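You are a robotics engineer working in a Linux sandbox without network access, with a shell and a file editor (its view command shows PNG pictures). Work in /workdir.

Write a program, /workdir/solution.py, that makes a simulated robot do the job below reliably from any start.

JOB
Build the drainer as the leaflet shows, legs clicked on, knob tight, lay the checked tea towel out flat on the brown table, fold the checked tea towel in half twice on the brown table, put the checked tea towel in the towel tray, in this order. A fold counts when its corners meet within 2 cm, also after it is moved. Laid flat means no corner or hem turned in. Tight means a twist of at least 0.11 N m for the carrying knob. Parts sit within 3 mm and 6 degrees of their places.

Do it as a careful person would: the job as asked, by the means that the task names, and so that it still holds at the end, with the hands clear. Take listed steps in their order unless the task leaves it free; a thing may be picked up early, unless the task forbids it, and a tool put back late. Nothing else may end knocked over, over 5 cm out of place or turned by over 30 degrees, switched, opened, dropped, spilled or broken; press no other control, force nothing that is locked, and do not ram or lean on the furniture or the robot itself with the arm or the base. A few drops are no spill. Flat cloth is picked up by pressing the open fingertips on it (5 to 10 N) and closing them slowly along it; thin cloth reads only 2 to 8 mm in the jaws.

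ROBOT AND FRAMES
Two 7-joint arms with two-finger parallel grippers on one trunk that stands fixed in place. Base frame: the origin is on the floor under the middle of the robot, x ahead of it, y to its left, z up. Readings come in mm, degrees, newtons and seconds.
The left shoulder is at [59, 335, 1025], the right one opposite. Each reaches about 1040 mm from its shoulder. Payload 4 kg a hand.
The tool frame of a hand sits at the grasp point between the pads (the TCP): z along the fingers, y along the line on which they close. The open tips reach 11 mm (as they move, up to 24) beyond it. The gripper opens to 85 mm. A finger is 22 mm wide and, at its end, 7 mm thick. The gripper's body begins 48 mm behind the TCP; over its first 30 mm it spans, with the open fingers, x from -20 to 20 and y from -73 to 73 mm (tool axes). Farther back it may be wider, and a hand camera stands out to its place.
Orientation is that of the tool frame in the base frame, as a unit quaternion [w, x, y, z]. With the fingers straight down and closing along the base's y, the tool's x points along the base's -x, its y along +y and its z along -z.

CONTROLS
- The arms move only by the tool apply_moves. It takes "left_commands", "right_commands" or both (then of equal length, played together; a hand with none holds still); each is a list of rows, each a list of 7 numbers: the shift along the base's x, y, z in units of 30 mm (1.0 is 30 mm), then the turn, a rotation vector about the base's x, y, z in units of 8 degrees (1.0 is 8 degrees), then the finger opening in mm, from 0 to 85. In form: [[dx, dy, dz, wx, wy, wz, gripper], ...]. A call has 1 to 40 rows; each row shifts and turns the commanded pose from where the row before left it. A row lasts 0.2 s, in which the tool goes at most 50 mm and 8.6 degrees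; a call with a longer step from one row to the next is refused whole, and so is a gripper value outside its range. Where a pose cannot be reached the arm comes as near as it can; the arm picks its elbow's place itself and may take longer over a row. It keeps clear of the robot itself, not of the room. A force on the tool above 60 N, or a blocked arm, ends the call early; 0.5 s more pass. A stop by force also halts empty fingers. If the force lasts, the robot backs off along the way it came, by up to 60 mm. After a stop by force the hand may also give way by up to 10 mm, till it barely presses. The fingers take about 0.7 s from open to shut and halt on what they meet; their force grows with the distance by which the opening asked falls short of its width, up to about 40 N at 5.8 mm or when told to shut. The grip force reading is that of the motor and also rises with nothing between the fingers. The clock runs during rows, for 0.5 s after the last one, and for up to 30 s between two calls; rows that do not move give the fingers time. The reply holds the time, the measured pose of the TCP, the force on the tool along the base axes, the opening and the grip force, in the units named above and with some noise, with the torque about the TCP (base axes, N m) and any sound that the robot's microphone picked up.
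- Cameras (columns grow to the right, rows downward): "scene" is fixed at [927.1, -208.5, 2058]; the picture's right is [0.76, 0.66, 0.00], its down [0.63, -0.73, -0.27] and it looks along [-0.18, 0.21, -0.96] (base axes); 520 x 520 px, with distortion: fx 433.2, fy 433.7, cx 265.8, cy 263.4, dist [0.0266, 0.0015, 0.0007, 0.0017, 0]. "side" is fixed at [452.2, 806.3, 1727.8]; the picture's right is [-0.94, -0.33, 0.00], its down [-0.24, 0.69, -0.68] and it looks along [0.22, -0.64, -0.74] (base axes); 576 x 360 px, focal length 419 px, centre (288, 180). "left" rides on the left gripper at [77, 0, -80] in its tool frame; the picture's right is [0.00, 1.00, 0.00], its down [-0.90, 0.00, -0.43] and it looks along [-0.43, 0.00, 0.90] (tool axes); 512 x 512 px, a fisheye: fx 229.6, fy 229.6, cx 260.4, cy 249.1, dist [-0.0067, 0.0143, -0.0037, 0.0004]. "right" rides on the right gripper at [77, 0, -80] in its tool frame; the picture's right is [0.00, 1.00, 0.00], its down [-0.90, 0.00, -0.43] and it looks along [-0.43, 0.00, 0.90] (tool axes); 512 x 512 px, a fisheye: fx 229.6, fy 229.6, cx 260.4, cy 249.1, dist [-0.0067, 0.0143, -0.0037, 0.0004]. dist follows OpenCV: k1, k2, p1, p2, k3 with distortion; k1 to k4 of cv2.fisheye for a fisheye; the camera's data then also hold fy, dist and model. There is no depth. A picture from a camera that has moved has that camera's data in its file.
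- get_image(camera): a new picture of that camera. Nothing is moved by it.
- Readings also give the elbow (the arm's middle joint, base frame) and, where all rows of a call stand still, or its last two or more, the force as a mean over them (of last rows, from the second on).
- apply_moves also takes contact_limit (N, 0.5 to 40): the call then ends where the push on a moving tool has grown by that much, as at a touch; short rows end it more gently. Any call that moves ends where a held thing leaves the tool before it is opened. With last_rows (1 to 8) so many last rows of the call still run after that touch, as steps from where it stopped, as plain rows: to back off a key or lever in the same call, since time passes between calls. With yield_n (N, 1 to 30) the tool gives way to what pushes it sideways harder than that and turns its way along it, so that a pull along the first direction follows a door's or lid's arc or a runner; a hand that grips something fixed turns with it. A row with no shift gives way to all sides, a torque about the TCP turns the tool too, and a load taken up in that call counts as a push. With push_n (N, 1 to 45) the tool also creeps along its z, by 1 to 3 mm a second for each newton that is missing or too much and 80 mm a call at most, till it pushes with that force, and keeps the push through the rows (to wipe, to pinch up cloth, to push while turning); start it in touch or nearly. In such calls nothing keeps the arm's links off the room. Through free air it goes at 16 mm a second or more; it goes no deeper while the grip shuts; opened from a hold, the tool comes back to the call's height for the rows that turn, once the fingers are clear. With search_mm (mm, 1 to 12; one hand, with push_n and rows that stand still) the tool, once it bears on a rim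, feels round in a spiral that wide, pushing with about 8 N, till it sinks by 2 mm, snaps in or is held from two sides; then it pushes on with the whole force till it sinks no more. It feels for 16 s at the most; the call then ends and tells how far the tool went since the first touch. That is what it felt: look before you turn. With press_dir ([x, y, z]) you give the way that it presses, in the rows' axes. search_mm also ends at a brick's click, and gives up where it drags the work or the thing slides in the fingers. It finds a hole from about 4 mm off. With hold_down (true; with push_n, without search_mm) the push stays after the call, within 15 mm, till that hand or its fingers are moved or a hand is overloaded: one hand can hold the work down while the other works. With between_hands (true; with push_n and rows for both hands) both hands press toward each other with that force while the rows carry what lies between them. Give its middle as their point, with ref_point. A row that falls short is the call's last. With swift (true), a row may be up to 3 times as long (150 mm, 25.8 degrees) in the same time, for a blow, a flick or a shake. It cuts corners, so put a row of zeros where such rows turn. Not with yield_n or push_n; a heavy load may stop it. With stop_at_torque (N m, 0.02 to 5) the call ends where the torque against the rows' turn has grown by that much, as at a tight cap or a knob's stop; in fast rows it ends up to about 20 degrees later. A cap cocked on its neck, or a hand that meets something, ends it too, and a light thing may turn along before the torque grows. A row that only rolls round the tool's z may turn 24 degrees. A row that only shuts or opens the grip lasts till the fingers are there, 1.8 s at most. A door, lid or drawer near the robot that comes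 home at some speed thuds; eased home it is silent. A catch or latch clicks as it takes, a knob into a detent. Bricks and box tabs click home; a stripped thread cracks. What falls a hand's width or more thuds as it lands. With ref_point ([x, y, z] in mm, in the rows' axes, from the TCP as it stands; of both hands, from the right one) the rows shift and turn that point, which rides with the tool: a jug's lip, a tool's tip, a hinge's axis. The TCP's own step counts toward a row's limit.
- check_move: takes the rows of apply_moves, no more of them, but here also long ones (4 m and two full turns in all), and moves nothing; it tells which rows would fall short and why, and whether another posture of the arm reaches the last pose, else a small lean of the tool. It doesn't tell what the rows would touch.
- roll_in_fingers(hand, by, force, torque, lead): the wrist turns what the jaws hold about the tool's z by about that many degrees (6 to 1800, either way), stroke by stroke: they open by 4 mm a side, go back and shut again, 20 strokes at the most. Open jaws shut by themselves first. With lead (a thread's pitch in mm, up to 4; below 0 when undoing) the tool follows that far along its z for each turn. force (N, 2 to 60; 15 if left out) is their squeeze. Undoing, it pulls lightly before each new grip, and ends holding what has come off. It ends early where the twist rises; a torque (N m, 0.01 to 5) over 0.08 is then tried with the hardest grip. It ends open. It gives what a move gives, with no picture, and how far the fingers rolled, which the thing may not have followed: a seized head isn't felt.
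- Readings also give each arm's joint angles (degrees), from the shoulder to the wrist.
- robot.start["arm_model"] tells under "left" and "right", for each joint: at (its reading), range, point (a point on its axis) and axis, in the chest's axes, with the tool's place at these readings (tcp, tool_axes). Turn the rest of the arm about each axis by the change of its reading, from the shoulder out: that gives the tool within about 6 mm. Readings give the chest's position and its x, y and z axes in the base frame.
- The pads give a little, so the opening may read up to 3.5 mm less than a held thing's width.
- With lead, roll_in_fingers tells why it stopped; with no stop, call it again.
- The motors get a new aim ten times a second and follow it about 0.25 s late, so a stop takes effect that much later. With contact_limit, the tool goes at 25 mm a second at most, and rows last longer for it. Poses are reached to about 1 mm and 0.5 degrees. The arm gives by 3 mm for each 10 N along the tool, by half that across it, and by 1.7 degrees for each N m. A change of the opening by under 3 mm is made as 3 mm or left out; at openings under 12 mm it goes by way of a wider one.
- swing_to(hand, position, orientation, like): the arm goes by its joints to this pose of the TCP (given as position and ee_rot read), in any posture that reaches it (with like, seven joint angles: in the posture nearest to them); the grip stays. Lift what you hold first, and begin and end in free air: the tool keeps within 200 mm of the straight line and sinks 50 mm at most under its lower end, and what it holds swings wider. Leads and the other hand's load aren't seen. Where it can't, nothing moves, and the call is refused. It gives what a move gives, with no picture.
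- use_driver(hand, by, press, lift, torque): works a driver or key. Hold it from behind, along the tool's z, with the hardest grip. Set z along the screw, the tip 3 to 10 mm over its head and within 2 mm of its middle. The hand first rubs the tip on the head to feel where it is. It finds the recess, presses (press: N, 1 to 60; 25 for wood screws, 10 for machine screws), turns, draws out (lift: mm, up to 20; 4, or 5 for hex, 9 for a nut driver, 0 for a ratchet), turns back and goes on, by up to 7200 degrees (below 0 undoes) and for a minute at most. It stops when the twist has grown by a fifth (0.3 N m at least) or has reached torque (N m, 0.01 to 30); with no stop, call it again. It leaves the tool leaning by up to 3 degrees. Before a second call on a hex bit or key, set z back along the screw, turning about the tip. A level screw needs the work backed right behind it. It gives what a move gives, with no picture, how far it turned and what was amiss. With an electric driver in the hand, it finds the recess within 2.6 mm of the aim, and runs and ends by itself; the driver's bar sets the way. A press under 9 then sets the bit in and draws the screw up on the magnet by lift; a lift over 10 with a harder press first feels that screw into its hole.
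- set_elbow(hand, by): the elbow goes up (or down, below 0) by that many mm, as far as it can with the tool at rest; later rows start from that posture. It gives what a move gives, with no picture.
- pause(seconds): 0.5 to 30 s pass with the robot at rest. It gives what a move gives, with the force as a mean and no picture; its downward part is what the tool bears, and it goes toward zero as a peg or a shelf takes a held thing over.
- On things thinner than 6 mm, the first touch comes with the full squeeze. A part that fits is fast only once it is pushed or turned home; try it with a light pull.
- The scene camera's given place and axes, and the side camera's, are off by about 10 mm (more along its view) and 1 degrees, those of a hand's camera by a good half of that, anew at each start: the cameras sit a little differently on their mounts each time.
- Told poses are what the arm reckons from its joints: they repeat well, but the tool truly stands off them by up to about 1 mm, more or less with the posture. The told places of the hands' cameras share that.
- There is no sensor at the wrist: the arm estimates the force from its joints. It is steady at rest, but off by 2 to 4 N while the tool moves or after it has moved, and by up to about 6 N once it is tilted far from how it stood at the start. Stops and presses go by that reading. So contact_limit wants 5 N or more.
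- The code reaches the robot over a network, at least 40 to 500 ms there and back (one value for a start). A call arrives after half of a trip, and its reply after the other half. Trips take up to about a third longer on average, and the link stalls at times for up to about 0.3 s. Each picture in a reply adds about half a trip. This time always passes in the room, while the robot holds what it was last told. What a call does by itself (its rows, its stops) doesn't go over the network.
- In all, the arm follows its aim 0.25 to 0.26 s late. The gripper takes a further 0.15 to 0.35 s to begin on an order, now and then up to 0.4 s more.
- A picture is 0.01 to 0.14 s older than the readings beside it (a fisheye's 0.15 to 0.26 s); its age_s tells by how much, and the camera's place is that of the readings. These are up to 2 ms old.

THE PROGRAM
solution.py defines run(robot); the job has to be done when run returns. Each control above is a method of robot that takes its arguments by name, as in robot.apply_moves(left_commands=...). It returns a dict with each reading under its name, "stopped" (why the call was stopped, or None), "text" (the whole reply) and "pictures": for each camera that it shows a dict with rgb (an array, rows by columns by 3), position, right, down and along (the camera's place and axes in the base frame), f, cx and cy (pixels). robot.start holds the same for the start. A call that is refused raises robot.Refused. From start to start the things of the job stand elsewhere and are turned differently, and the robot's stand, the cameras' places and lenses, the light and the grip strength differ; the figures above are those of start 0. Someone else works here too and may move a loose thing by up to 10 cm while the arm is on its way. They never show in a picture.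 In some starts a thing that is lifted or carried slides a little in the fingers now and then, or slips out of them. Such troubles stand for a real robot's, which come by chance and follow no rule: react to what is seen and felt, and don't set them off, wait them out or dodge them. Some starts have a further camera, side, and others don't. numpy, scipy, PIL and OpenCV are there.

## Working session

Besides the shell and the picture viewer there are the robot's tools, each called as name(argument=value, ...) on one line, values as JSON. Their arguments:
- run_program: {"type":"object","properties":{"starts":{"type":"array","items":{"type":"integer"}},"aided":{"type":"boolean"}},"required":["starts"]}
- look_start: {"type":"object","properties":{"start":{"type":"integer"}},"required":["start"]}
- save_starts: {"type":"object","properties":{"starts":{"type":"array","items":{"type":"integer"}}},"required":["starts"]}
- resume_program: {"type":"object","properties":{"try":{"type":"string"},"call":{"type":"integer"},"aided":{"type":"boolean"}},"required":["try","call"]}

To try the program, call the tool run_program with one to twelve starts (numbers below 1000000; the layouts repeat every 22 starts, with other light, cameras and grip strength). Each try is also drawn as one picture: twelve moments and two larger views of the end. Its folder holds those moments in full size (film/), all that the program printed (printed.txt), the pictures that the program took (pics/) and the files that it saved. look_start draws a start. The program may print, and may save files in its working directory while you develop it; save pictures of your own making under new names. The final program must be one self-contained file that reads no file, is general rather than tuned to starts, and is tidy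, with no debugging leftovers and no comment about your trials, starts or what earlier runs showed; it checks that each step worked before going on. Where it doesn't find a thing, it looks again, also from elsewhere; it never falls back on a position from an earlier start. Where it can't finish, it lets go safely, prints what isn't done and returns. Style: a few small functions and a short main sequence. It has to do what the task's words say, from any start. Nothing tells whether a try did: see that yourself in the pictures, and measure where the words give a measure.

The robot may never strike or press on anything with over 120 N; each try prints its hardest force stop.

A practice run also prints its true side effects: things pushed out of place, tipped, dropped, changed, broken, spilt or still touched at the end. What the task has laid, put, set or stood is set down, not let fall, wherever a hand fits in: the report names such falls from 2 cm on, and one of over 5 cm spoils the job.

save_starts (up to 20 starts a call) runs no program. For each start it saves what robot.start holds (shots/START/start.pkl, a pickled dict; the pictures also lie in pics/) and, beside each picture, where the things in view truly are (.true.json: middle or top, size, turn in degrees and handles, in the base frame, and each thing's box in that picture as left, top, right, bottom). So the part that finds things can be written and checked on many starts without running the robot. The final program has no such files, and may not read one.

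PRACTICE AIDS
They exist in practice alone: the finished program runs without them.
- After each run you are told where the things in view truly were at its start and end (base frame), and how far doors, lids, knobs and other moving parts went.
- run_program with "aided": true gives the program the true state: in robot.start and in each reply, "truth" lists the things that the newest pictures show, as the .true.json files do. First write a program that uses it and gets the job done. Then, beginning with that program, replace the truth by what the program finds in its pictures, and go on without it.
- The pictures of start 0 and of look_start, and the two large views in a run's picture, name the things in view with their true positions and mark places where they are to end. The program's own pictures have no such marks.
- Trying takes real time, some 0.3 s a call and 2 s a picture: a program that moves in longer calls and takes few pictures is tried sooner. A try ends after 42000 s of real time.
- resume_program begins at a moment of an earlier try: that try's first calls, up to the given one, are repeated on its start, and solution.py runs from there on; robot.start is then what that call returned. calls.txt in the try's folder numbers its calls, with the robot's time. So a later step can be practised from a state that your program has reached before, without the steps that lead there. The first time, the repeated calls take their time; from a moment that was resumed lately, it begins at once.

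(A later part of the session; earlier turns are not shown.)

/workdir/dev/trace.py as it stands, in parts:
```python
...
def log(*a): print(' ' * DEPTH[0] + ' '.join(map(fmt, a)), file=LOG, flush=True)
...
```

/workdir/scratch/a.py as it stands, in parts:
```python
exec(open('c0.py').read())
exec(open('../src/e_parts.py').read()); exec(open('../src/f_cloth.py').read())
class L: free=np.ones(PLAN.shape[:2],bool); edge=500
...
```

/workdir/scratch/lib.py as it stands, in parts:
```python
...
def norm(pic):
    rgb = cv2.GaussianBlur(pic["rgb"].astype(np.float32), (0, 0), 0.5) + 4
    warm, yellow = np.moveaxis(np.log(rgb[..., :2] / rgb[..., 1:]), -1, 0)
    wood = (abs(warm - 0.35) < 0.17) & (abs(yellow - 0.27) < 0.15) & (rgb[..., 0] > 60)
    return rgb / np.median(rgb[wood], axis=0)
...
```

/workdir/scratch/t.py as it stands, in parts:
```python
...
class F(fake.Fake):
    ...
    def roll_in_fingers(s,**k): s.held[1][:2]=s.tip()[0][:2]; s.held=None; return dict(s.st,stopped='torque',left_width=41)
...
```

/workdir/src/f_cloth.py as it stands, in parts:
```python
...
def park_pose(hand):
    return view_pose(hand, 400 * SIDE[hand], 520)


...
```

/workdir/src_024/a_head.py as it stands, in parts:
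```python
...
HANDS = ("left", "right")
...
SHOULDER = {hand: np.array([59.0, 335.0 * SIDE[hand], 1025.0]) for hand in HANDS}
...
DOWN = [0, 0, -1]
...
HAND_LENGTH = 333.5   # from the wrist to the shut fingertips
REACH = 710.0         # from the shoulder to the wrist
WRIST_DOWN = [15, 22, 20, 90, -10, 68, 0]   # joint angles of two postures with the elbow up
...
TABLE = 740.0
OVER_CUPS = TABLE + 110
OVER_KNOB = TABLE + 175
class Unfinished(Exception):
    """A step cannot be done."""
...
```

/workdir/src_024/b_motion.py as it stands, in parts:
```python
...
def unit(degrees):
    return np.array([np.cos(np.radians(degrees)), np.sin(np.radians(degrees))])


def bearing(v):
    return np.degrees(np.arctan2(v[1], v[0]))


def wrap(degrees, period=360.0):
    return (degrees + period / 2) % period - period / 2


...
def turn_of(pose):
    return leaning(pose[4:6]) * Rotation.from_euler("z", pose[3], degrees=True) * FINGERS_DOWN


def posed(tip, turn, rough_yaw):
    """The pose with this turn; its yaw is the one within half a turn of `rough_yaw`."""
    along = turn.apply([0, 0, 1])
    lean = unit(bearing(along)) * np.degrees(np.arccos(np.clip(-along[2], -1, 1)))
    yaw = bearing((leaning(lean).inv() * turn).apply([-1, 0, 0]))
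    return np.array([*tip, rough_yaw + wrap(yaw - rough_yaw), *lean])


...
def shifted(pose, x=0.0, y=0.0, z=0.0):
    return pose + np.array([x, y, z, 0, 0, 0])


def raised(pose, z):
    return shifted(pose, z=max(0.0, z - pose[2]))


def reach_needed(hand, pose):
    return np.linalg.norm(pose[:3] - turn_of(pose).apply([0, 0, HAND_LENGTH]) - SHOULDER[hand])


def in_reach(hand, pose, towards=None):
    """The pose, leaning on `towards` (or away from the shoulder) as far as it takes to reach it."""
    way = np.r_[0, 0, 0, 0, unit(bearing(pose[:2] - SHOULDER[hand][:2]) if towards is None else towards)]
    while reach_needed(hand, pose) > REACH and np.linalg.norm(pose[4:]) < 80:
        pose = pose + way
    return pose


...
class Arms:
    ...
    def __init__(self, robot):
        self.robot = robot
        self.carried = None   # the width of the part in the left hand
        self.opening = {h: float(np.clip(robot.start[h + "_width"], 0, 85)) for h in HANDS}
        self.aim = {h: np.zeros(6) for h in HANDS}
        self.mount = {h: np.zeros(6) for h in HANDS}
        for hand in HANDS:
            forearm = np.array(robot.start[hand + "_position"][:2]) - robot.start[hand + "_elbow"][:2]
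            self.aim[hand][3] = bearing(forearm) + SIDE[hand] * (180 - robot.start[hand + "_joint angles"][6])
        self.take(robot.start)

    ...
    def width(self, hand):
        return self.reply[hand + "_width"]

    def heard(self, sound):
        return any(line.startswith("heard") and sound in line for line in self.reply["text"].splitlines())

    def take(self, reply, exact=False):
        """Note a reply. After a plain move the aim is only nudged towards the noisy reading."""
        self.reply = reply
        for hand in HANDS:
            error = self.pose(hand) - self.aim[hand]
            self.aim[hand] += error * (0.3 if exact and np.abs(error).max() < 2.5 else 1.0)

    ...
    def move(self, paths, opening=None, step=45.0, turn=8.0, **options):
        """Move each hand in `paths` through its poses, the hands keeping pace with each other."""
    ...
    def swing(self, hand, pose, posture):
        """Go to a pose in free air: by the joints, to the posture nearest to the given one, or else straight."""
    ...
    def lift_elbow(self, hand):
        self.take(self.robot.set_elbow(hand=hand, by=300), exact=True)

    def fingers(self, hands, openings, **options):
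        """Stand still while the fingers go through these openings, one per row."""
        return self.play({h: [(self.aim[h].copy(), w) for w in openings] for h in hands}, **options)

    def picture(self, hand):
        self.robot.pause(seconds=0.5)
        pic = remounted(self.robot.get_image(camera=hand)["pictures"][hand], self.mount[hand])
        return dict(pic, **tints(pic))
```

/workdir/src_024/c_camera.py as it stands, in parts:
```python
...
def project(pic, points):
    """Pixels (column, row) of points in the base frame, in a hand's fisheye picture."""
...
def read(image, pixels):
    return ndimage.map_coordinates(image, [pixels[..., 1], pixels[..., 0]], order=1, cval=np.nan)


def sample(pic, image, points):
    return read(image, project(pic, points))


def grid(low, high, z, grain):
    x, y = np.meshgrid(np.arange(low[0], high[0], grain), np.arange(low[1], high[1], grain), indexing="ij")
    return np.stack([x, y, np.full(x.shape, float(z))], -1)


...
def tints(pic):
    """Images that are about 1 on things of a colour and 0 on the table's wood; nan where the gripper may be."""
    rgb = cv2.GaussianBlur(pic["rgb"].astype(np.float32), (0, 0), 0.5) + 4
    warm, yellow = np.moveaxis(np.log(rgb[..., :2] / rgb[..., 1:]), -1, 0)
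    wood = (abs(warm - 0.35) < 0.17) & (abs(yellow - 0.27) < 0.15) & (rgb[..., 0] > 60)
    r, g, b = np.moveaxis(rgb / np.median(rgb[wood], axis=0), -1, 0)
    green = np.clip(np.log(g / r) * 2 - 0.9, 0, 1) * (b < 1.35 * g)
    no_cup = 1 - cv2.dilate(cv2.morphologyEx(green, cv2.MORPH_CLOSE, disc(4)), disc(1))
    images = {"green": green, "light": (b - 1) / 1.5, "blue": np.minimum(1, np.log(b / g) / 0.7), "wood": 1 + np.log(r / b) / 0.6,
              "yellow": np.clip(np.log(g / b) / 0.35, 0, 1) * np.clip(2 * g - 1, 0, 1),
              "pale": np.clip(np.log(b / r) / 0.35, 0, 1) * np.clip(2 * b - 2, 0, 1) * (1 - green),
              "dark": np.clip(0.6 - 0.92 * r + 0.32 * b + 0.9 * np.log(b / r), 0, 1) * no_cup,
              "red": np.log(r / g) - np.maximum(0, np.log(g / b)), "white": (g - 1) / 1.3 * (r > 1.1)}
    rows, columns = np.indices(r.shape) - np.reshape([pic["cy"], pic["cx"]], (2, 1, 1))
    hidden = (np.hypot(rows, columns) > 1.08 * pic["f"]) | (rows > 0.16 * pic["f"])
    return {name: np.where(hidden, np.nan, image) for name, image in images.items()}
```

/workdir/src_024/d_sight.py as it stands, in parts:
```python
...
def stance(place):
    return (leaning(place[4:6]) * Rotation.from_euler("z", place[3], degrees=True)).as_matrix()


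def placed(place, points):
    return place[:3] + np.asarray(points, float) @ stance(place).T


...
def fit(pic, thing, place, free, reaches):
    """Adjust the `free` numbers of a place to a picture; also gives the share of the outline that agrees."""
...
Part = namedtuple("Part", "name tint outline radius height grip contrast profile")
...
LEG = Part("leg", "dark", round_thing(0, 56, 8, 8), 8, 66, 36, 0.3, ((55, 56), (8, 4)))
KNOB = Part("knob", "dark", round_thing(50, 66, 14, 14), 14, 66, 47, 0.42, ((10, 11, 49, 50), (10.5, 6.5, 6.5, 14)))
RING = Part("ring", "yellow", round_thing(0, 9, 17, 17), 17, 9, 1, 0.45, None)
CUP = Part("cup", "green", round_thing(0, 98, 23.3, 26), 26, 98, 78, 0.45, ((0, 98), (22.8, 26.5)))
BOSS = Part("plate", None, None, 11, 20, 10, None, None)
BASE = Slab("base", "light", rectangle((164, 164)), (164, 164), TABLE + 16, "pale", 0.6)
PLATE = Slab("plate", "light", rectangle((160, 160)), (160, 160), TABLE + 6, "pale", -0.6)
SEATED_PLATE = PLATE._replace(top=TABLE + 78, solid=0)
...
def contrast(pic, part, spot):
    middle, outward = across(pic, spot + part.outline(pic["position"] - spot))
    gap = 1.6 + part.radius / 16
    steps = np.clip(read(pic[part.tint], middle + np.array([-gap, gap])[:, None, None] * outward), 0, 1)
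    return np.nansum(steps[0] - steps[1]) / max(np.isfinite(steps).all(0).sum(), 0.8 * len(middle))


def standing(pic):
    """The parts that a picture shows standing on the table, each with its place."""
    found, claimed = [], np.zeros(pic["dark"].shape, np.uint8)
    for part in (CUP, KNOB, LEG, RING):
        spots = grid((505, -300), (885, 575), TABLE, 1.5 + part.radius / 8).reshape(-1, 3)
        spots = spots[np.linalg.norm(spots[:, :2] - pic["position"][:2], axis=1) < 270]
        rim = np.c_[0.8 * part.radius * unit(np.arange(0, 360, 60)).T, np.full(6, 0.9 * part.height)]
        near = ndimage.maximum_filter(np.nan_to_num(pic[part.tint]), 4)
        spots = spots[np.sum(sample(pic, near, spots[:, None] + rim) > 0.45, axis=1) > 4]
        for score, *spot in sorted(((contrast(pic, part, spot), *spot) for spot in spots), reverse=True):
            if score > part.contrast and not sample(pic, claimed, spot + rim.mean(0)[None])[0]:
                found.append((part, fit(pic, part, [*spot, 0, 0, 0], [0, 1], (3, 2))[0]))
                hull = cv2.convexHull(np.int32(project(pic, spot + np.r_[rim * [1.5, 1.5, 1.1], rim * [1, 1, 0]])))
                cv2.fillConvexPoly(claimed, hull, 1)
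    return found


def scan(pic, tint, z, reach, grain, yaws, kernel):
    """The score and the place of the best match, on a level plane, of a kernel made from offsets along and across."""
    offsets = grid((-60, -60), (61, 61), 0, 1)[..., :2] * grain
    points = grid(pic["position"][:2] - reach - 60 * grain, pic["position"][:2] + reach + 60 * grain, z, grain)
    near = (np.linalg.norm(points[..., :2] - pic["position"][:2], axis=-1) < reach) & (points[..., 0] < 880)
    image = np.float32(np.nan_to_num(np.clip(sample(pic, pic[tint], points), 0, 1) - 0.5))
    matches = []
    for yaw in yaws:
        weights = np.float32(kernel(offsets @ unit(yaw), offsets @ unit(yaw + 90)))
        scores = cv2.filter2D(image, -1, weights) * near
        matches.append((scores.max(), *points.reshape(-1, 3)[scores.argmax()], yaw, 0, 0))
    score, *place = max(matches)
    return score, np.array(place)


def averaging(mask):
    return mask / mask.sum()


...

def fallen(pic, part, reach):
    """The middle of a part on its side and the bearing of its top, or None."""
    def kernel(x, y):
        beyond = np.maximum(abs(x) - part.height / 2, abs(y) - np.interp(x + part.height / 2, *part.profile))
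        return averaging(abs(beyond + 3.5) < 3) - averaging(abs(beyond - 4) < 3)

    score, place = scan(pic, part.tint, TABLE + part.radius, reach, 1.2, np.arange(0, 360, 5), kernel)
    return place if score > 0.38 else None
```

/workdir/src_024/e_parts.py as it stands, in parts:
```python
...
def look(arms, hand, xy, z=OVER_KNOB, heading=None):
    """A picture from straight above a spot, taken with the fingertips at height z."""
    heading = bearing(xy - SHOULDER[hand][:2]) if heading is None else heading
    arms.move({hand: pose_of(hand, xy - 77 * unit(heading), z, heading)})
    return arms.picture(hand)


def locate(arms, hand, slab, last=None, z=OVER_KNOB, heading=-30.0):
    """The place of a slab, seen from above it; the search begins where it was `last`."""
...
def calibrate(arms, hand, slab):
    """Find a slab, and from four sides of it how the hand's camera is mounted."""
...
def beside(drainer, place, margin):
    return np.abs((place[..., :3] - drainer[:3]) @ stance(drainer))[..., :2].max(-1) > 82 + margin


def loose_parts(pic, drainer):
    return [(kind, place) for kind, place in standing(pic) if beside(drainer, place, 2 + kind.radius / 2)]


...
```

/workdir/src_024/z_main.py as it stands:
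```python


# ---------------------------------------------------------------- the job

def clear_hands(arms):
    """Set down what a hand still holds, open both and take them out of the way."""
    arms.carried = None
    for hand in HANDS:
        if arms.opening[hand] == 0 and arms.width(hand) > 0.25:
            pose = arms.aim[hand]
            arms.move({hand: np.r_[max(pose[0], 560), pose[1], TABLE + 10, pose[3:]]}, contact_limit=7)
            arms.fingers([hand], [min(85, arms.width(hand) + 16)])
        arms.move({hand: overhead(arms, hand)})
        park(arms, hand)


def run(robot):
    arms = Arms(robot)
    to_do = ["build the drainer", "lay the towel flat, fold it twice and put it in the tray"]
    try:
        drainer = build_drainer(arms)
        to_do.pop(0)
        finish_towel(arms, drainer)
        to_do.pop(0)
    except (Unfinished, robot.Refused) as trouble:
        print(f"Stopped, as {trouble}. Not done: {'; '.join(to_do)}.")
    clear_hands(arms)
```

View /workdir/v/m.png

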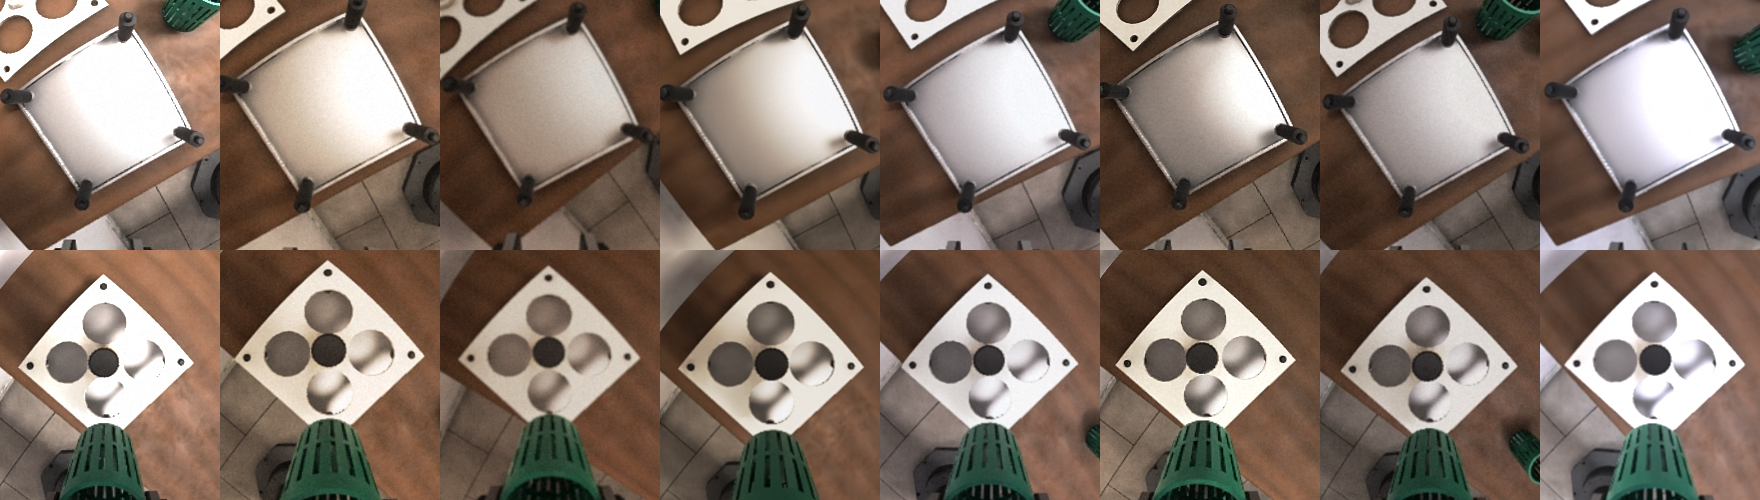

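```bash
cd /workdir && cp -r src src_025 && python3 - <<'E'
import re
def sub(f,a,b):
    s=open(f).read(); assert s.count(a)==1,(f,a,s.count(a)); open(f,'w').write(s.replace(a,b))
f='src/c_camera.py'
sub(f,'"dark": np.clip(0.6 - 0.92 * r + 0.32 * b + 0.9 * np.log(b / r), 0, 1) * no_cup,','"dark": np.clip(np.minimum(0.6 - 0.92 * r + 0.32 * b + 0.9 * np.log(b / r), 2.2 - b), 0, 1) * no_cup,')
f='src/b_motion.py'
sub(f,'''def reach_needed(hand, pose):
    return np.linalg.norm(pose[:3] - turn_of(pose).apply([0, 0, HAND_LENGTH]) - SHOULDER[hand])
''','''def wrist_of(pose):
    return pose[:3] - turn_of(pose).apply([0, 0, HAND_LENGTH])


def reach_needed(hand, pose):
    return np.linalg.norm(wrist_of(pose) - SHOULDER[hand])
''')
f='src/d_sight.py'
sub(f,'BOSS = Part("plate", None, None, 11, 20, 10, None, None)','BOSS = Part("plate", "light", None, 11, 37, 10, None, None)')
s=open(f).read()
a=s.index('def standing(pic):'); b=s.index('def scan(')
s=s[:a]+'''def circle(radius, z):
    return np.c_[radius * unit(np.arange(0, 360, 60)).T, np.full(6, z)]


def paint(image, pic, part, spot, value):
    """Paint over a part that stands on a spot."""
    body = spot + np.r_[circle(1.2 * part.radius, part.height), circle(part.radius, 0)]
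    cv2.fillConvexPoly(image, cv2.convexHull(np.int32(np.round(project(pic, body)))), value)


def standing(pic, z):
    """The parts that a picture shows standing at height z, each with its place."""
    found, claimed = [], np.zeros(pic["dark"].shape, np.uint8)
    for part in (CUP, KNOB, LEG, RING):
        spots = grid((505, -300), (885, 575), z, 1.5 + part.radius / 8).reshape(-1, 3)
        spots = spots[np.linalg.norm(spots[:, :2] - pic["position"][:2], axis=1) < 270]
        rim = circle(0.8 * part.radius, 0.9 * part.height)
        near = ndimage.maximum_filter(np.nan_to_num(pic[part.tint]), 4)
        spots = spots[np.sum(sample(pic, near, spots[:, None] + rim) > 0.45, axis=1) > 4]
        for score, *spot in sorted(((contrast(pic, part, spot), *spot) for spot in spots), reverse=True):
            if score > part.contrast and not sample(pic, claimed, spot + rim.mean(0)[None])[0]:
                found.append((part, fit(pic, part, [*spot, 0, 0, 0], [0, 1], (3, 2))[0]))
                paint(claimed, pic, part, spot, 1)
    return found


'''+s[b:]
a=s.index('def fallen(')
s=s[:a]+'''def on_side(part, middle, ground, top):
    """The place of a part that lies with its top towards the bearing `top`."""
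    return np.r_[middle[:2] - part.height / 2 * unit(top), ground + part.radius, top, -90 * unit(top)]


def axis_of(part, place):
    return placed(place, np.linspace((0, 0, 0), (0, 0, part.height), 9))


def fallen(pic, part, z, reach):
    """The place of a part that lies on its side at height z, or None."""
    def kernel(x, y):
        beyond = np.maximum(abs(x) - part.height / 2, abs(y) - np.interp(x + part.height / 2, *part.profile))
        return averaging(abs(beyond + 3.5) < 3) - averaging(abs(beyond - 4) < 3)

    score, place = scan(pic, part.tint, z + part.radius, reach, 1.2, np.arange(0, 360, 5), kernel)
    return on_side(part, place, z, place[3]) if score > 0.38 else None
'''
open(f,'w').write(s)

f='src/e_parts.py'
s=open(f).read()
a=s.index('def loose_parts(pic, drainer):')
s=s[:a]+'''class Drainer:
    """The drainer as far as it is built. A seat is a point of its plan with a height above the table."""

    def __init__(self, place):
        self.slab, self.place, self.floor, self.mounted = BASE, place, TABLE + 8, []

    def spot(self, seat):
        return np.r_[placed(self.place, seat)[:2], TABLE + seat[2]]

    def find(self, arms, z=OVER_KNOB + 20):
        self.place = locate(arms, "left", self.slab, self.place, z, self.place[3] - 30)

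    def ground(self, point):
        return TABLE if beside(self.place, point, 0) else self.floor

    def look_past(self, arms, xy, z=OVER_KNOB + 20):
        """A picture from above a spot, with the mounted parts painted out."""
        pic = look(arms, "left", np.array(xy[:2], float), z)
        for part, seat in self.mounted:
            paint(pic[part.tint], pic, part, self.spot(seat), 0)
        return pic


def loose_parts(pic, drainer):
    return [(kind, place) for kind, place in standing(pic, TABLE) if beside(drainer.place, place, 2 + kind.radius / 2)]


def obstacles_round(part, place, seen, drainer):
    """The drainer and the parts seen, but for the one at `place`, as rows of x, y, radius and top."""
    others = [(kind, p) for kind, p in seen if np.linalg.norm((axis_of(part, place) - p[:3])[:, :2], axis=1).min() > part.radius + 6]
    others += [(kind, drainer.spot(seat)) for kind, seat in drainer.mounted]
    body = [(*drainer.spot((x, y, 0))[:2], 30, drainer.slab.top) for x in (-54, 0, 54) for y in (-54, 0, 54)]
    return np.array([(*p[:2], kind.radius, p[2] + kind.height) for kind, p in others] + body)


def find_part(arms, part, drainer):
    """The place of a part that stands on the table, and the obstacles round it."""
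    seen = []
    for view in ((620, 170), (620, -40), (730, 70), (550, 70), (620, -200), (780, 260), (640, 480), (780, 450)):
        found = loose_parts(drainer.look_past(arms, view), drainer)
        seen += found
        for rough in sorted((p for kind, p in found if kind is part), key=lambda p: -p[1]):
            close = loose_parts(drainer.look_past(arms, rough, OVER_KNOB), drainer)
            seen += close
            for place in (p for kind, p in close if kind is part and np.linalg.norm(p - rough) < 15):
                return place, obstacles_round(part, place, seen, drainer)
    raise Lost


def strays(pic, part, drainer, reach):
    """The places, near the camera, where a part seems to stand on the drainer or to lie on its side."""
    places = [place for kind, place in standing(pic, drainer.floor)
              if kind is part and drainer.ground(place) > TABLE and np.linalg.norm(place[:2] - pic["position"][:2]) < reach]
    for z in (drainer.floor, TABLE) if part.profile else ():
        place = fallen(pic, part, z, reach)
        if place is not None and drainer.ground(axis_of(part, place).mean(0)) == z:
            places.append(place)
    return places


def find_stray(arms, part, drainer):
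    """The place of a stray part and the obstacles round it, or None."""
    views = [(x, y) for k, y in enumerate(range(460, -200, -150)) for x in (570, 720)[::(-1) ** k]]
    for view in [drainer.place, *views]:
        for rough in strays(drainer.look_past(arms, view, OVER_KNOB + 50), part, drainer, 120):
            pic = drainer.look_past(arms, axis_of(part, rough).mean(0), OVER_KNOB + (rough[2] - TABLE) / 2)
            for place in strays(pic, part, drainer, 40):
                seen = loose_parts(pic, drainer) + loose_parts(drainer.look_past(arms, (620, 110)), drainer)
                return place, obstacles_round(part, place, seen, drainer)
    return None


# ---------------------------------------------------------------- choosing grasps

def opening_for(part):
    return 2 * part.radius + 16


def carrying(pose, place, goal):
    """The pose that brings a thing, held at `place` in `pose`, to `goal`."""
    turn = Rotation.from_matrix(stance(goal) @ stance(place).T)
    return posed(goal[:3] + turn.apply(pose[:3] - place[:3]), turn * turn_of(pose), 170)


def room(points, obstacles):
    """The least distance of points from upright cylinders."""
    apart = np.linalg.norm(points[:, None, :2] - obstacles[:, :2], axis=2) - obstacles[:, 2]
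    return np.maximum(apart, points[:, None, 2] - obstacles[:, 3]).min(initial=100)


def hand_points(pose, opening):
    sections = [(0, 11, 8), (20, 11, 11), (38, 12, 14), (50, 18, 30), (62, 18, 46), (75, 20, 60), (100, 20, 60)]
    points = [(x, share * min(73, opening / 2 + out), -back) for back, thick, out in sections
              for x in (-thick, thick) for share in (-1, -0.7, 0.7, 1)]
    points += [(x, y, -back) for x, back in ((-42, 104), (45, 102), (70, 92), (97, 100)) for y in (-20, 0, 20)]
    return pose[:3] + turn_of(pose).apply(np.concatenate([points, *(circle(48, -back) for back in range(135, 350, 35))]))


def comfortable(pose):
    """Whether the left arm reaches a pose clear of the partition, with its wrist neither straight nor wound up."""
    outward, reach = bearing(pose[:2] - SHOULDER["left"][:2]), reach_needed("left", pose)
    ahead, aside = pose[4:] @ unit(outward), pose[4:] @ unit(outward + 90)
    bent = ahead < reach / 7 - 50 or abs(aside) > ahead
    return 340 < reach < REACH and bent and -150 <= pose[3] - 180 - outward <= 145 and wrist_of(pose)[1] < max(500, pose[1] + 10)


def best_grasp(part, place, poses, obstacles, liking):
    """Of the poses, the one that keeps clearest of the obstacles and is liked best."""
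    poses, obstacles = list(filter(comfortable, poses)), obstacles[obstacles[:, 3] > place[2] + 9]
    if not poses:
        raise Unfinished(f"a {part.name} is out of reach")
    return max(poses, key=lambda p: min(12, room(hand_points(p, opening_for(part)), obstacles)) + liking(p))


def standing_grasp(part, place, obstacles, yaw=170):
    """A grasp of a standing part: upright if there is one in reach, and best with this yaw."""
    def pose(heading, lean):
        slope = np.tan(np.radians(lean))
        ahead = slope * min(part.height - part.grip, 20) / 2 * unit(heading)
        return np.r_[place[:2] + ahead, place[2] + max(part.grip, 1 + 11 * abs(slope)), heading + 180, lean * unit(heading)]

    outward = bearing(place[:2] - SHOULDER["left"][:2])
    poses = [pose(outward + turn, lean) for turn in range(-145, 141, 10) for lean in (0, 8, -8, 15, -15, 22, 30, 40)]
    poses = [p for p in poses if reach_needed("left", shifted(p, z=110)) < REACH]
    return best_grasp(part, place, poses, obstacles, lambda p: -4 * p[4:].any() - 0.1 * np.hypot(*p[4:]) - 0.01 * abs(p[3] - yaw))


def can_stand(pose, place):
    """Whether the hand can lean far enough to stand up a part that it takes in this pose."""
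    return np.hypot(*carrying(pose, place, np.zeros(6))[4:]) < 80


def lying_grasp(part, place, obstacles):
    """A grasp of a part on its side, if possible slanting towards its foot."""
    def pose(lean, yaw, side):
        pose = carrying(np.r_[0, 0, part.grip + 8, yaw + side, lean * unit(side)], np.zeros(6), place)
        along = turn_of(pose).apply([0, 0, 1])
        above = part.radius - 1.5 - 11 * abs(unit(lean)[0]) - (part.radius + 15) * abs(unit(side)[1])
        return shifted(pose, *along * min(12, above / -along[2]))

    holds = (45, 0), (50, 0), (60, 180), (75, 180), (90, 0), (90, 180), (105, 0), (105, 180), (120, 180)
    poses = [pose(*hold, side) for hold in holds for side in (0, 10, -10, 22, -22)]
    return best_grasp(part, place, poses, obstacles,
                      lambda p: 6 * can_stand(p, place) - abs(p[4:] @ unit(place[3] + 90)) / 2 - np.random.uniform(0, 1.5))


def free_spot(part, pose, place, obstacles):
    """The pose that puts a part, taken at `place` in `pose`, on the table: upright if it can, or else across the arm."""
    goals = ([np.r_[0, 0, TABLE, yaw, 0, 0] for yaw in range(0, 360, 20)] if can_stand(pose, place)
             else [on_side(part, np.zeros(2), TABLE, top) for top in (-125, -100, 55, 80)])
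    spots = [spot for spot in grid((560, -40), (710, 250), 0, 14).reshape(-1, 3)
             if np.linalg.norm(spot[:2] - SHOULDER["left"][:2]) < 650]
    options = []
    for goal in goals:
        hold = carrying(pose, place, goal)
        hand, axis = hand_points(hold, opening_for(part)), axis_of(part, goal)
        options += [(min(40, room(hand + spot, obstacles), room(axis + spot, obstacles) - part.radius)
                     - max(0, 630 - spot[0]) / 8 - np.abs(hold - pose)[3:].sum() / 40, *shifted(hold, *spot)) for spot in spots]
    return next(filter(comfortable, np.array(sorted(options, reverse=True))[:, 1:]))


# ---------------------------------------------------------------- handling parts

def hover(arms, pose, z, opening=None):
    return arms.move({"left": in_reach("left", raised(pose, z))}, opening)


def rise(arms, z):
    pose = shifted(arms.aim["left"], z=15)
    arms.move({"left": [pose, in_reach("left", raised(pose, z))]})


def lower(arms, goal, early):
    """Go over a pose and down to it, feeling for a touch from `early` mm above; gives the height that is left."""
    over = [in_reach("left", raised(goal, z)) for z in (arms.aim["left"][2], min(arms.aim["left"][2], goal[2] + 100))]
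    arms.move({"left": [*over, shifted(goal, z=early)]})
    arms.move({"left": shifted(goal, z=-10)}, step=4, contact_limit=7)
    return arms.aim["left"][2] - goal[2]


def release(arms, opening, z=OVER_KNOB):
    arms.carried = None
    arms.fingers(["left"], [opening])
    rise(arms, z)


def grasp(arms, part, give=3.5):
    """Shut the fingers and lift the part above the others; if they do not meet its width, open them and rise."""
    arms.fingers(["left"], [0])
    if abs(arms.width("left") - 2 * part.radius + 0.5) > give:
        release(arms, opening_for(part))
        return False
    arms.carried = arms.width("left")
    rise(arms, arms.aim["left"][2] + 110)
    return True


def set_aside(arms, part, pose, place, obstacles):
    for _ in range(3):
        goal = free_spot(part, pose, place, obstacles)
        z = arms.aim["left"][2]
        hover(arms, np.r_[goal[:3], (goal[3] + arms.aim["left"][3]) / 2, 0, 0], z)
        if lower(arms, goal, 30) < 18:
            return release(arms, opening_for(part))
        rise(arms, z)
        obstacles = np.r_[obstacles, [[*goal[:2], 30, OVER_CUPS]]]
    raise Unfinished(f"there is no room to set a {part.name} down")


def pick_up(arms, part, drainer, yaw):
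    """End with a part in the upright left hand; gives the grasp, the part's former place and the obstacles round it."""
    for _ in range(6):
        place, obstacles = find_part(arms, part, drainer)
        pose = standing_grasp(part, place, obstacles, yaw)
        arms.move({"left": [raised(pose, OVER_KNOB), raised(pose, TABLE + part.height + 30)]}, opening_for(part))
        pic = arms.picture("left")
        now = fit(pic, part, place, [0, 1], (4, 2))[0]
        still_there = np.linalg.norm(now - place) < 5 and contrast(pic, part, now[:3]) > 0.4 * part.contrast
        if not (still_there and arms.move({"left": pose}, step=15)):
            rise(arms, OVER_KNOB)
        elif not grasp(arms, part):
            raise Lost
        elif pose[4:].any():
            set_aside(arms, part, pose, place, obstacles)
        else:
            return pose, place, obstacles
    raise Lost


def recover(arms, part, drainer):
    """Stand stray parts of a kind on the table."""
    for _ in range(6):
        found = find_stray(arms, part, drainer)
        if found is None:
            return
        place, obstacles = found
        pose = (lying_grasp if place[4:].any() else standing_grasp)(part, place, obstacles)
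        arms.lift_elbow("left")
        hover(arms, np.r_[pose[:4], 0, 0], OVER_KNOB + 30, opening_for(part))
        lower(arms, shifted(pose, z=9), 30)
        if grasp(arms, part, 6):
            rise(arms, arms.aim["left"][2] + part.grip * place[4:].any())
            set_aside(arms, part, pose, place, obstacles)
        hover(arms, np.r_[arms.aim["left"][:4], 0, 0], OVER_KNOB + 30)


# ---------------------------------------------------------------- the drainer

PEGS = [(68, 68, 16), (68, -68, 16), (-68, 68, 16), (-68, -68, 16)]
HOLES = [(34, 34, 8), (34, -34, 8), (-34, 34, 8), (-34, -34, 8)]


def sink_in(arms, goal, depth, force):
    """Lower the held part into a fit that is `depth` deep, feeling for the way in; True if it got there."""
    def short():
        return arms.aim["left"][2] - goal[2] > max(1.5, depth / 3.5) and not arms.heard("snap")

    lower(arms, goal, depth + 12)
    if short():
        arms.fingers(["left"], [0] * 4, push_n=8, press_dir=DOWN)
    if short():
        arms.fingers(["left"], [0] * 10, push_n=force, search_mm=4, press_dir=DOWN)
    return not short()


def grip_at(part, drainer, seat):
    """The pose that holds a part on its seat, the camera towards the drainer's middle."""
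    heading = bearing(-np.array(seat[:2])) if any(seat[:2]) else -45
    return np.r_[drainer.spot(seat) + [0, 0, part.grip], drainer.place[3] + heading + 180, 0, 0]


def carry_over(arms, part, drainer, seat):
    """Take the held part over its seat, well in from the table's edge, and see that the drainer is still there."""
    over = raised(grip_at(part, drainer, seat), part.grip + (OVER_KNOB if part is CUP else OVER_CUPS + 15))
    way = [arms.aim["left"] + share * (over - arms.aim["left"]) for share in (0.2, 0.75)]
    arms.move({"left": [in_reach("left", np.r_[max(p[0], 630), p[1], over[2], p[3:]]) for p in way] + [over]})
    now, share = fit(arms.picture("left"), drainer.slab, drainer.place, [0, 1, 3], (6, 3, 2))
    if share < 0.25 or np.linalg.norm(now - drainer.place) > 2:
        drainer.find(arms, OVER_KNOB + part.grip)


def put_on(arms, part, drainer, seat, depth, force=8):
    """Fetch a part and bring it down on its seat, unless it has fallen there; ends holding it."""
    lost = False
    for _ in range(8):
        arms.lift_elbow("left")
        drainer.find(arms)
        try:
            if contrast(arms.picture("left"), part, drainer.spot(seat)) > part.contrast:
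                hover(arms, grip_at(part, drainer, seat), OVER_KNOB + 20, opening_for(part) - 6)
                lower(arms, shifted(grip_at(part, drainer, seat), z=10), 20)
                return arms.fingers(["left"], [0])
            if lost:
                recover(arms, part, drainer)
            taken, lost = pick_up(arms, part, drainer, grip_at(part, drainer, seat)[3]), False
            carry_over(arms, part, drainer, seat)
            if sink_in(arms, grip_at(part, drainer, seat), depth, force):
                arms.carried = None
                return
            rise(arms, OVER_KNOB + part.grip)
            set_aside(arms, part, *taken)
        except Lost:
            lost = True
            release(arms, opening_for(part), OVER_KNOB + 30)
    raise Unfinished(f"a {part.name} is lost" if lost else f"a {part.name} does not go into its place")


def height_at(arms, spot):
    """How far the top of what stands there is above a spot, by touch."""
    arms.fingers(["left"], [0])
    return lower(arms, np.r_[spot, arms.aim["left"][3], 0, 0], 14)


def click_leg_on(arms, drainer, peg):
    put_on(arms, LEG, drainer, peg, 12, 45)
    if not arms.heard("snap"):
        arms.fingers(["left"], [0] * 10, push_n=45)
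    clicked, top = arms.heard("snap"), np.r_[arms.aim["left"][:2], TABLE + peg[2] + LEG.height]
    release(arms, opening_for(LEG), OVER_CUPS)
    if not clicked:
        height_at(arms, top)
        arms.fingers(["left"], [0] * 12, push_n=45)
        clicked = arms.heard("snap")
        rise(arms, OVER_CUPS)
        if not clicked and abs(height_at(arms, top)) > 1.5:
            raise Unfinished("a leg does not click on")
        rise(arms, OVER_CUPS)
    drainer.mounted.append((LEG, peg))


def try_plate(arms, seat):
    """Take the plate by its boss and set it on the legs' pins; if it does not go on, put it back."""
    plate = locate(arms, "left", PLATE, heading=0.0)
    plate[3] = seat[3] + wrap(plate[3] - seat[3], 90)
    pose = np.r_[plate[:2] + [1, 0], TABLE + BOSS.grip, 180, 18, 0]
    arms.move({"left": [raised(pose, OVER_CUPS + 20), shifted(pose, z=60)]}, 42)
    now, share = fit(arms.picture("left"), PLATE, plate, [0, 1, 3], (4, 2))
    if not (share > 0.3 and np.linalg.norm(now - plate) < 4 and arms.move({"left": pose}, step=15) and grasp(arms, BOSS)):
        return False
    over = shifted(seat, z=45)
    arms.move({"left": carrying(pose, plate, over)})
    for twist in (0, 0.6, -0.6):
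        held, share = fit(arms.picture("left"), PLATE, over, [0, 1, 2, 3], (12, 6, 3, 2))
        before = arms.aim["left"].copy()
        if share > 0.25 and sink_in(arms, carrying(before, held, seat + [0, 0, 0, twist, 0, 0]), 10, 10):
            return True
        arms.move({"left": [raised(arms.aim["left"], before[2]), before]})
    lower(arms, pose, 12)
    return False


def put_plate_on(arms, drainer):
    for _ in range(4):
        drainer.find(arms, OVER_KNOB)
        seat = raised(drainer.place, SEATED_PLATE.top)
        try:
            seated = try_plate(arms, seat)
        except Lost:
            seated = False
        release(arms, 38)
        if seated:
            drainer.slab, drainer.place, drainer.floor = SEATED_PLATE, seat, seat[2]
            return drainer.mounted.append((BOSS, (0, 0, 72)))
    raise Unfinished("the plate does not go on the legs")


def screw_knob_on(arms, drainer):
    put_on(arms, KNOB, drainer, (0, 0, 100), 3)
    top = np.r_[arms.aim["left"][:2], TABLE + 92 + KNOB.height]
    arms.fingers(["left"], [0] * 3, push_n=5)
    for _ in range(6):
        arms.take(arms.robot.roll_in_fingers(hand="left", by=1440, force=20, torque=0.18, lead=1.25))
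        arms.opening["left"] = arms.width("left")
        if "torque" in (arms.reply["stopped"] or ""):
            break
    else:
        raise Unfinished("the knob does not get tight")
    rise(arms, OVER_KNOB + 10)
    if abs(height_at(arms, top)) > 2.5:
        raise Unfinished("the knob is not screwed down")
    rise(arms, OVER_KNOB + 10)
    drainer.mounted.append((KNOB, (0, 0, 92)))


def lay_in(arms, part, drainer, seat, depth):
    put_on(arms, part, drainer, seat, depth)
    release(arms, opening_for(part) - 6)
    drainer.mounted.append((part, seat))


def build_drainer(arms):
    """Legs, plate, ring, knob and cups, in the leaflet's order; gives the drainer's place."""
    drainer = Drainer(calibrate(arms, "left", BASE))
    for peg in PEGS:
        click_leg_on(arms, drainer, peg)
    put_plate_on(arms, drainer)
    lay_in(arms, RING, drainer, (0, 0, 78), 14)
    screw_knob_on(arms, drainer)
    for hole in HOLES:
        lay_in(arms, CUP, drainer, hole, 70)
    return drainer.place
'''
open(f,'w').write(s)
sub('src/z_main.py','''    try:
        drainer''','''    try:
        for hand in HANDS:
            arms.swing(hand, park_pose(hand), WRIST_DOWN)
        drainer''')
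E
sh mk.sh; cat scratch/mc.py | head -60
```

```text
1388 solution.py
import sys; sys.path[:0]=['/workdir','/workdir/dev']
import solution as S, fake, numpy as np
def rect(c,size,h):
    d=S.SPOTS-c; return (np.abs(d@S.unit(h))<size[0]/2)&(np.abs(d@S.unit(h+90))<size[1]/2)
S.towel_truth=lambda *a:None; S.survey=S._survey
for seed in range(int(sys.argv[1]),int(sys.argv[2])):
    r=np.random.default_rng(seed); U=r.uniform; lane=U(-25,3); Y=lane-30+U(-15,15); Y2=Y+U(-15,15); xb=U(505,545); tray=np.array([695+U(-15,15),-420+U(-15,15),770,U(-2,2),0,0])
    seq=[rect((625,lane),(186,512),U(-3,3)),rect((770,Y),(512,186),U(-5,5)),rect((734,Y),(512,186),0),rect((xb+256,Y2),(512,186),U(-5,5)),rect((xb+129,Y2),(258,186),2),rect((xb+129,Y2),(258,186),2),rect((606,Y2),(258,186),0),rect(tray[:2],(258,186),0)]
    S.cover_seen=lambda *a: seq.pop(0); S.locate=lambda *a:tray
    q=dict(left=np.array((51,28,44,81,-18,68,-7.)),right=np.array((50,27,46,84,-19,67,-2.)))
    F=fake.Fake(0,q,len(sys.argv)>3)
    for h in q: F.set_elbow(h,U(-40,60))
    F.start.update({k:v for k,v in F.st.items() if k!='pictures'})
    print('seed',seed,int(lane),int(Y),int(Y2),int(xb))
    def body(arms):
        layout=S.Layout(495.2,lane,None,tray); c=S.survey_lane(arms,layout); S.turn_strip(arms,layout,c); S.fold_across(arms,layout); S.survey(arms,{'right':lane-50},6); S.put_in_tray(arms,layout)
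    S.guarded(F,body)
```

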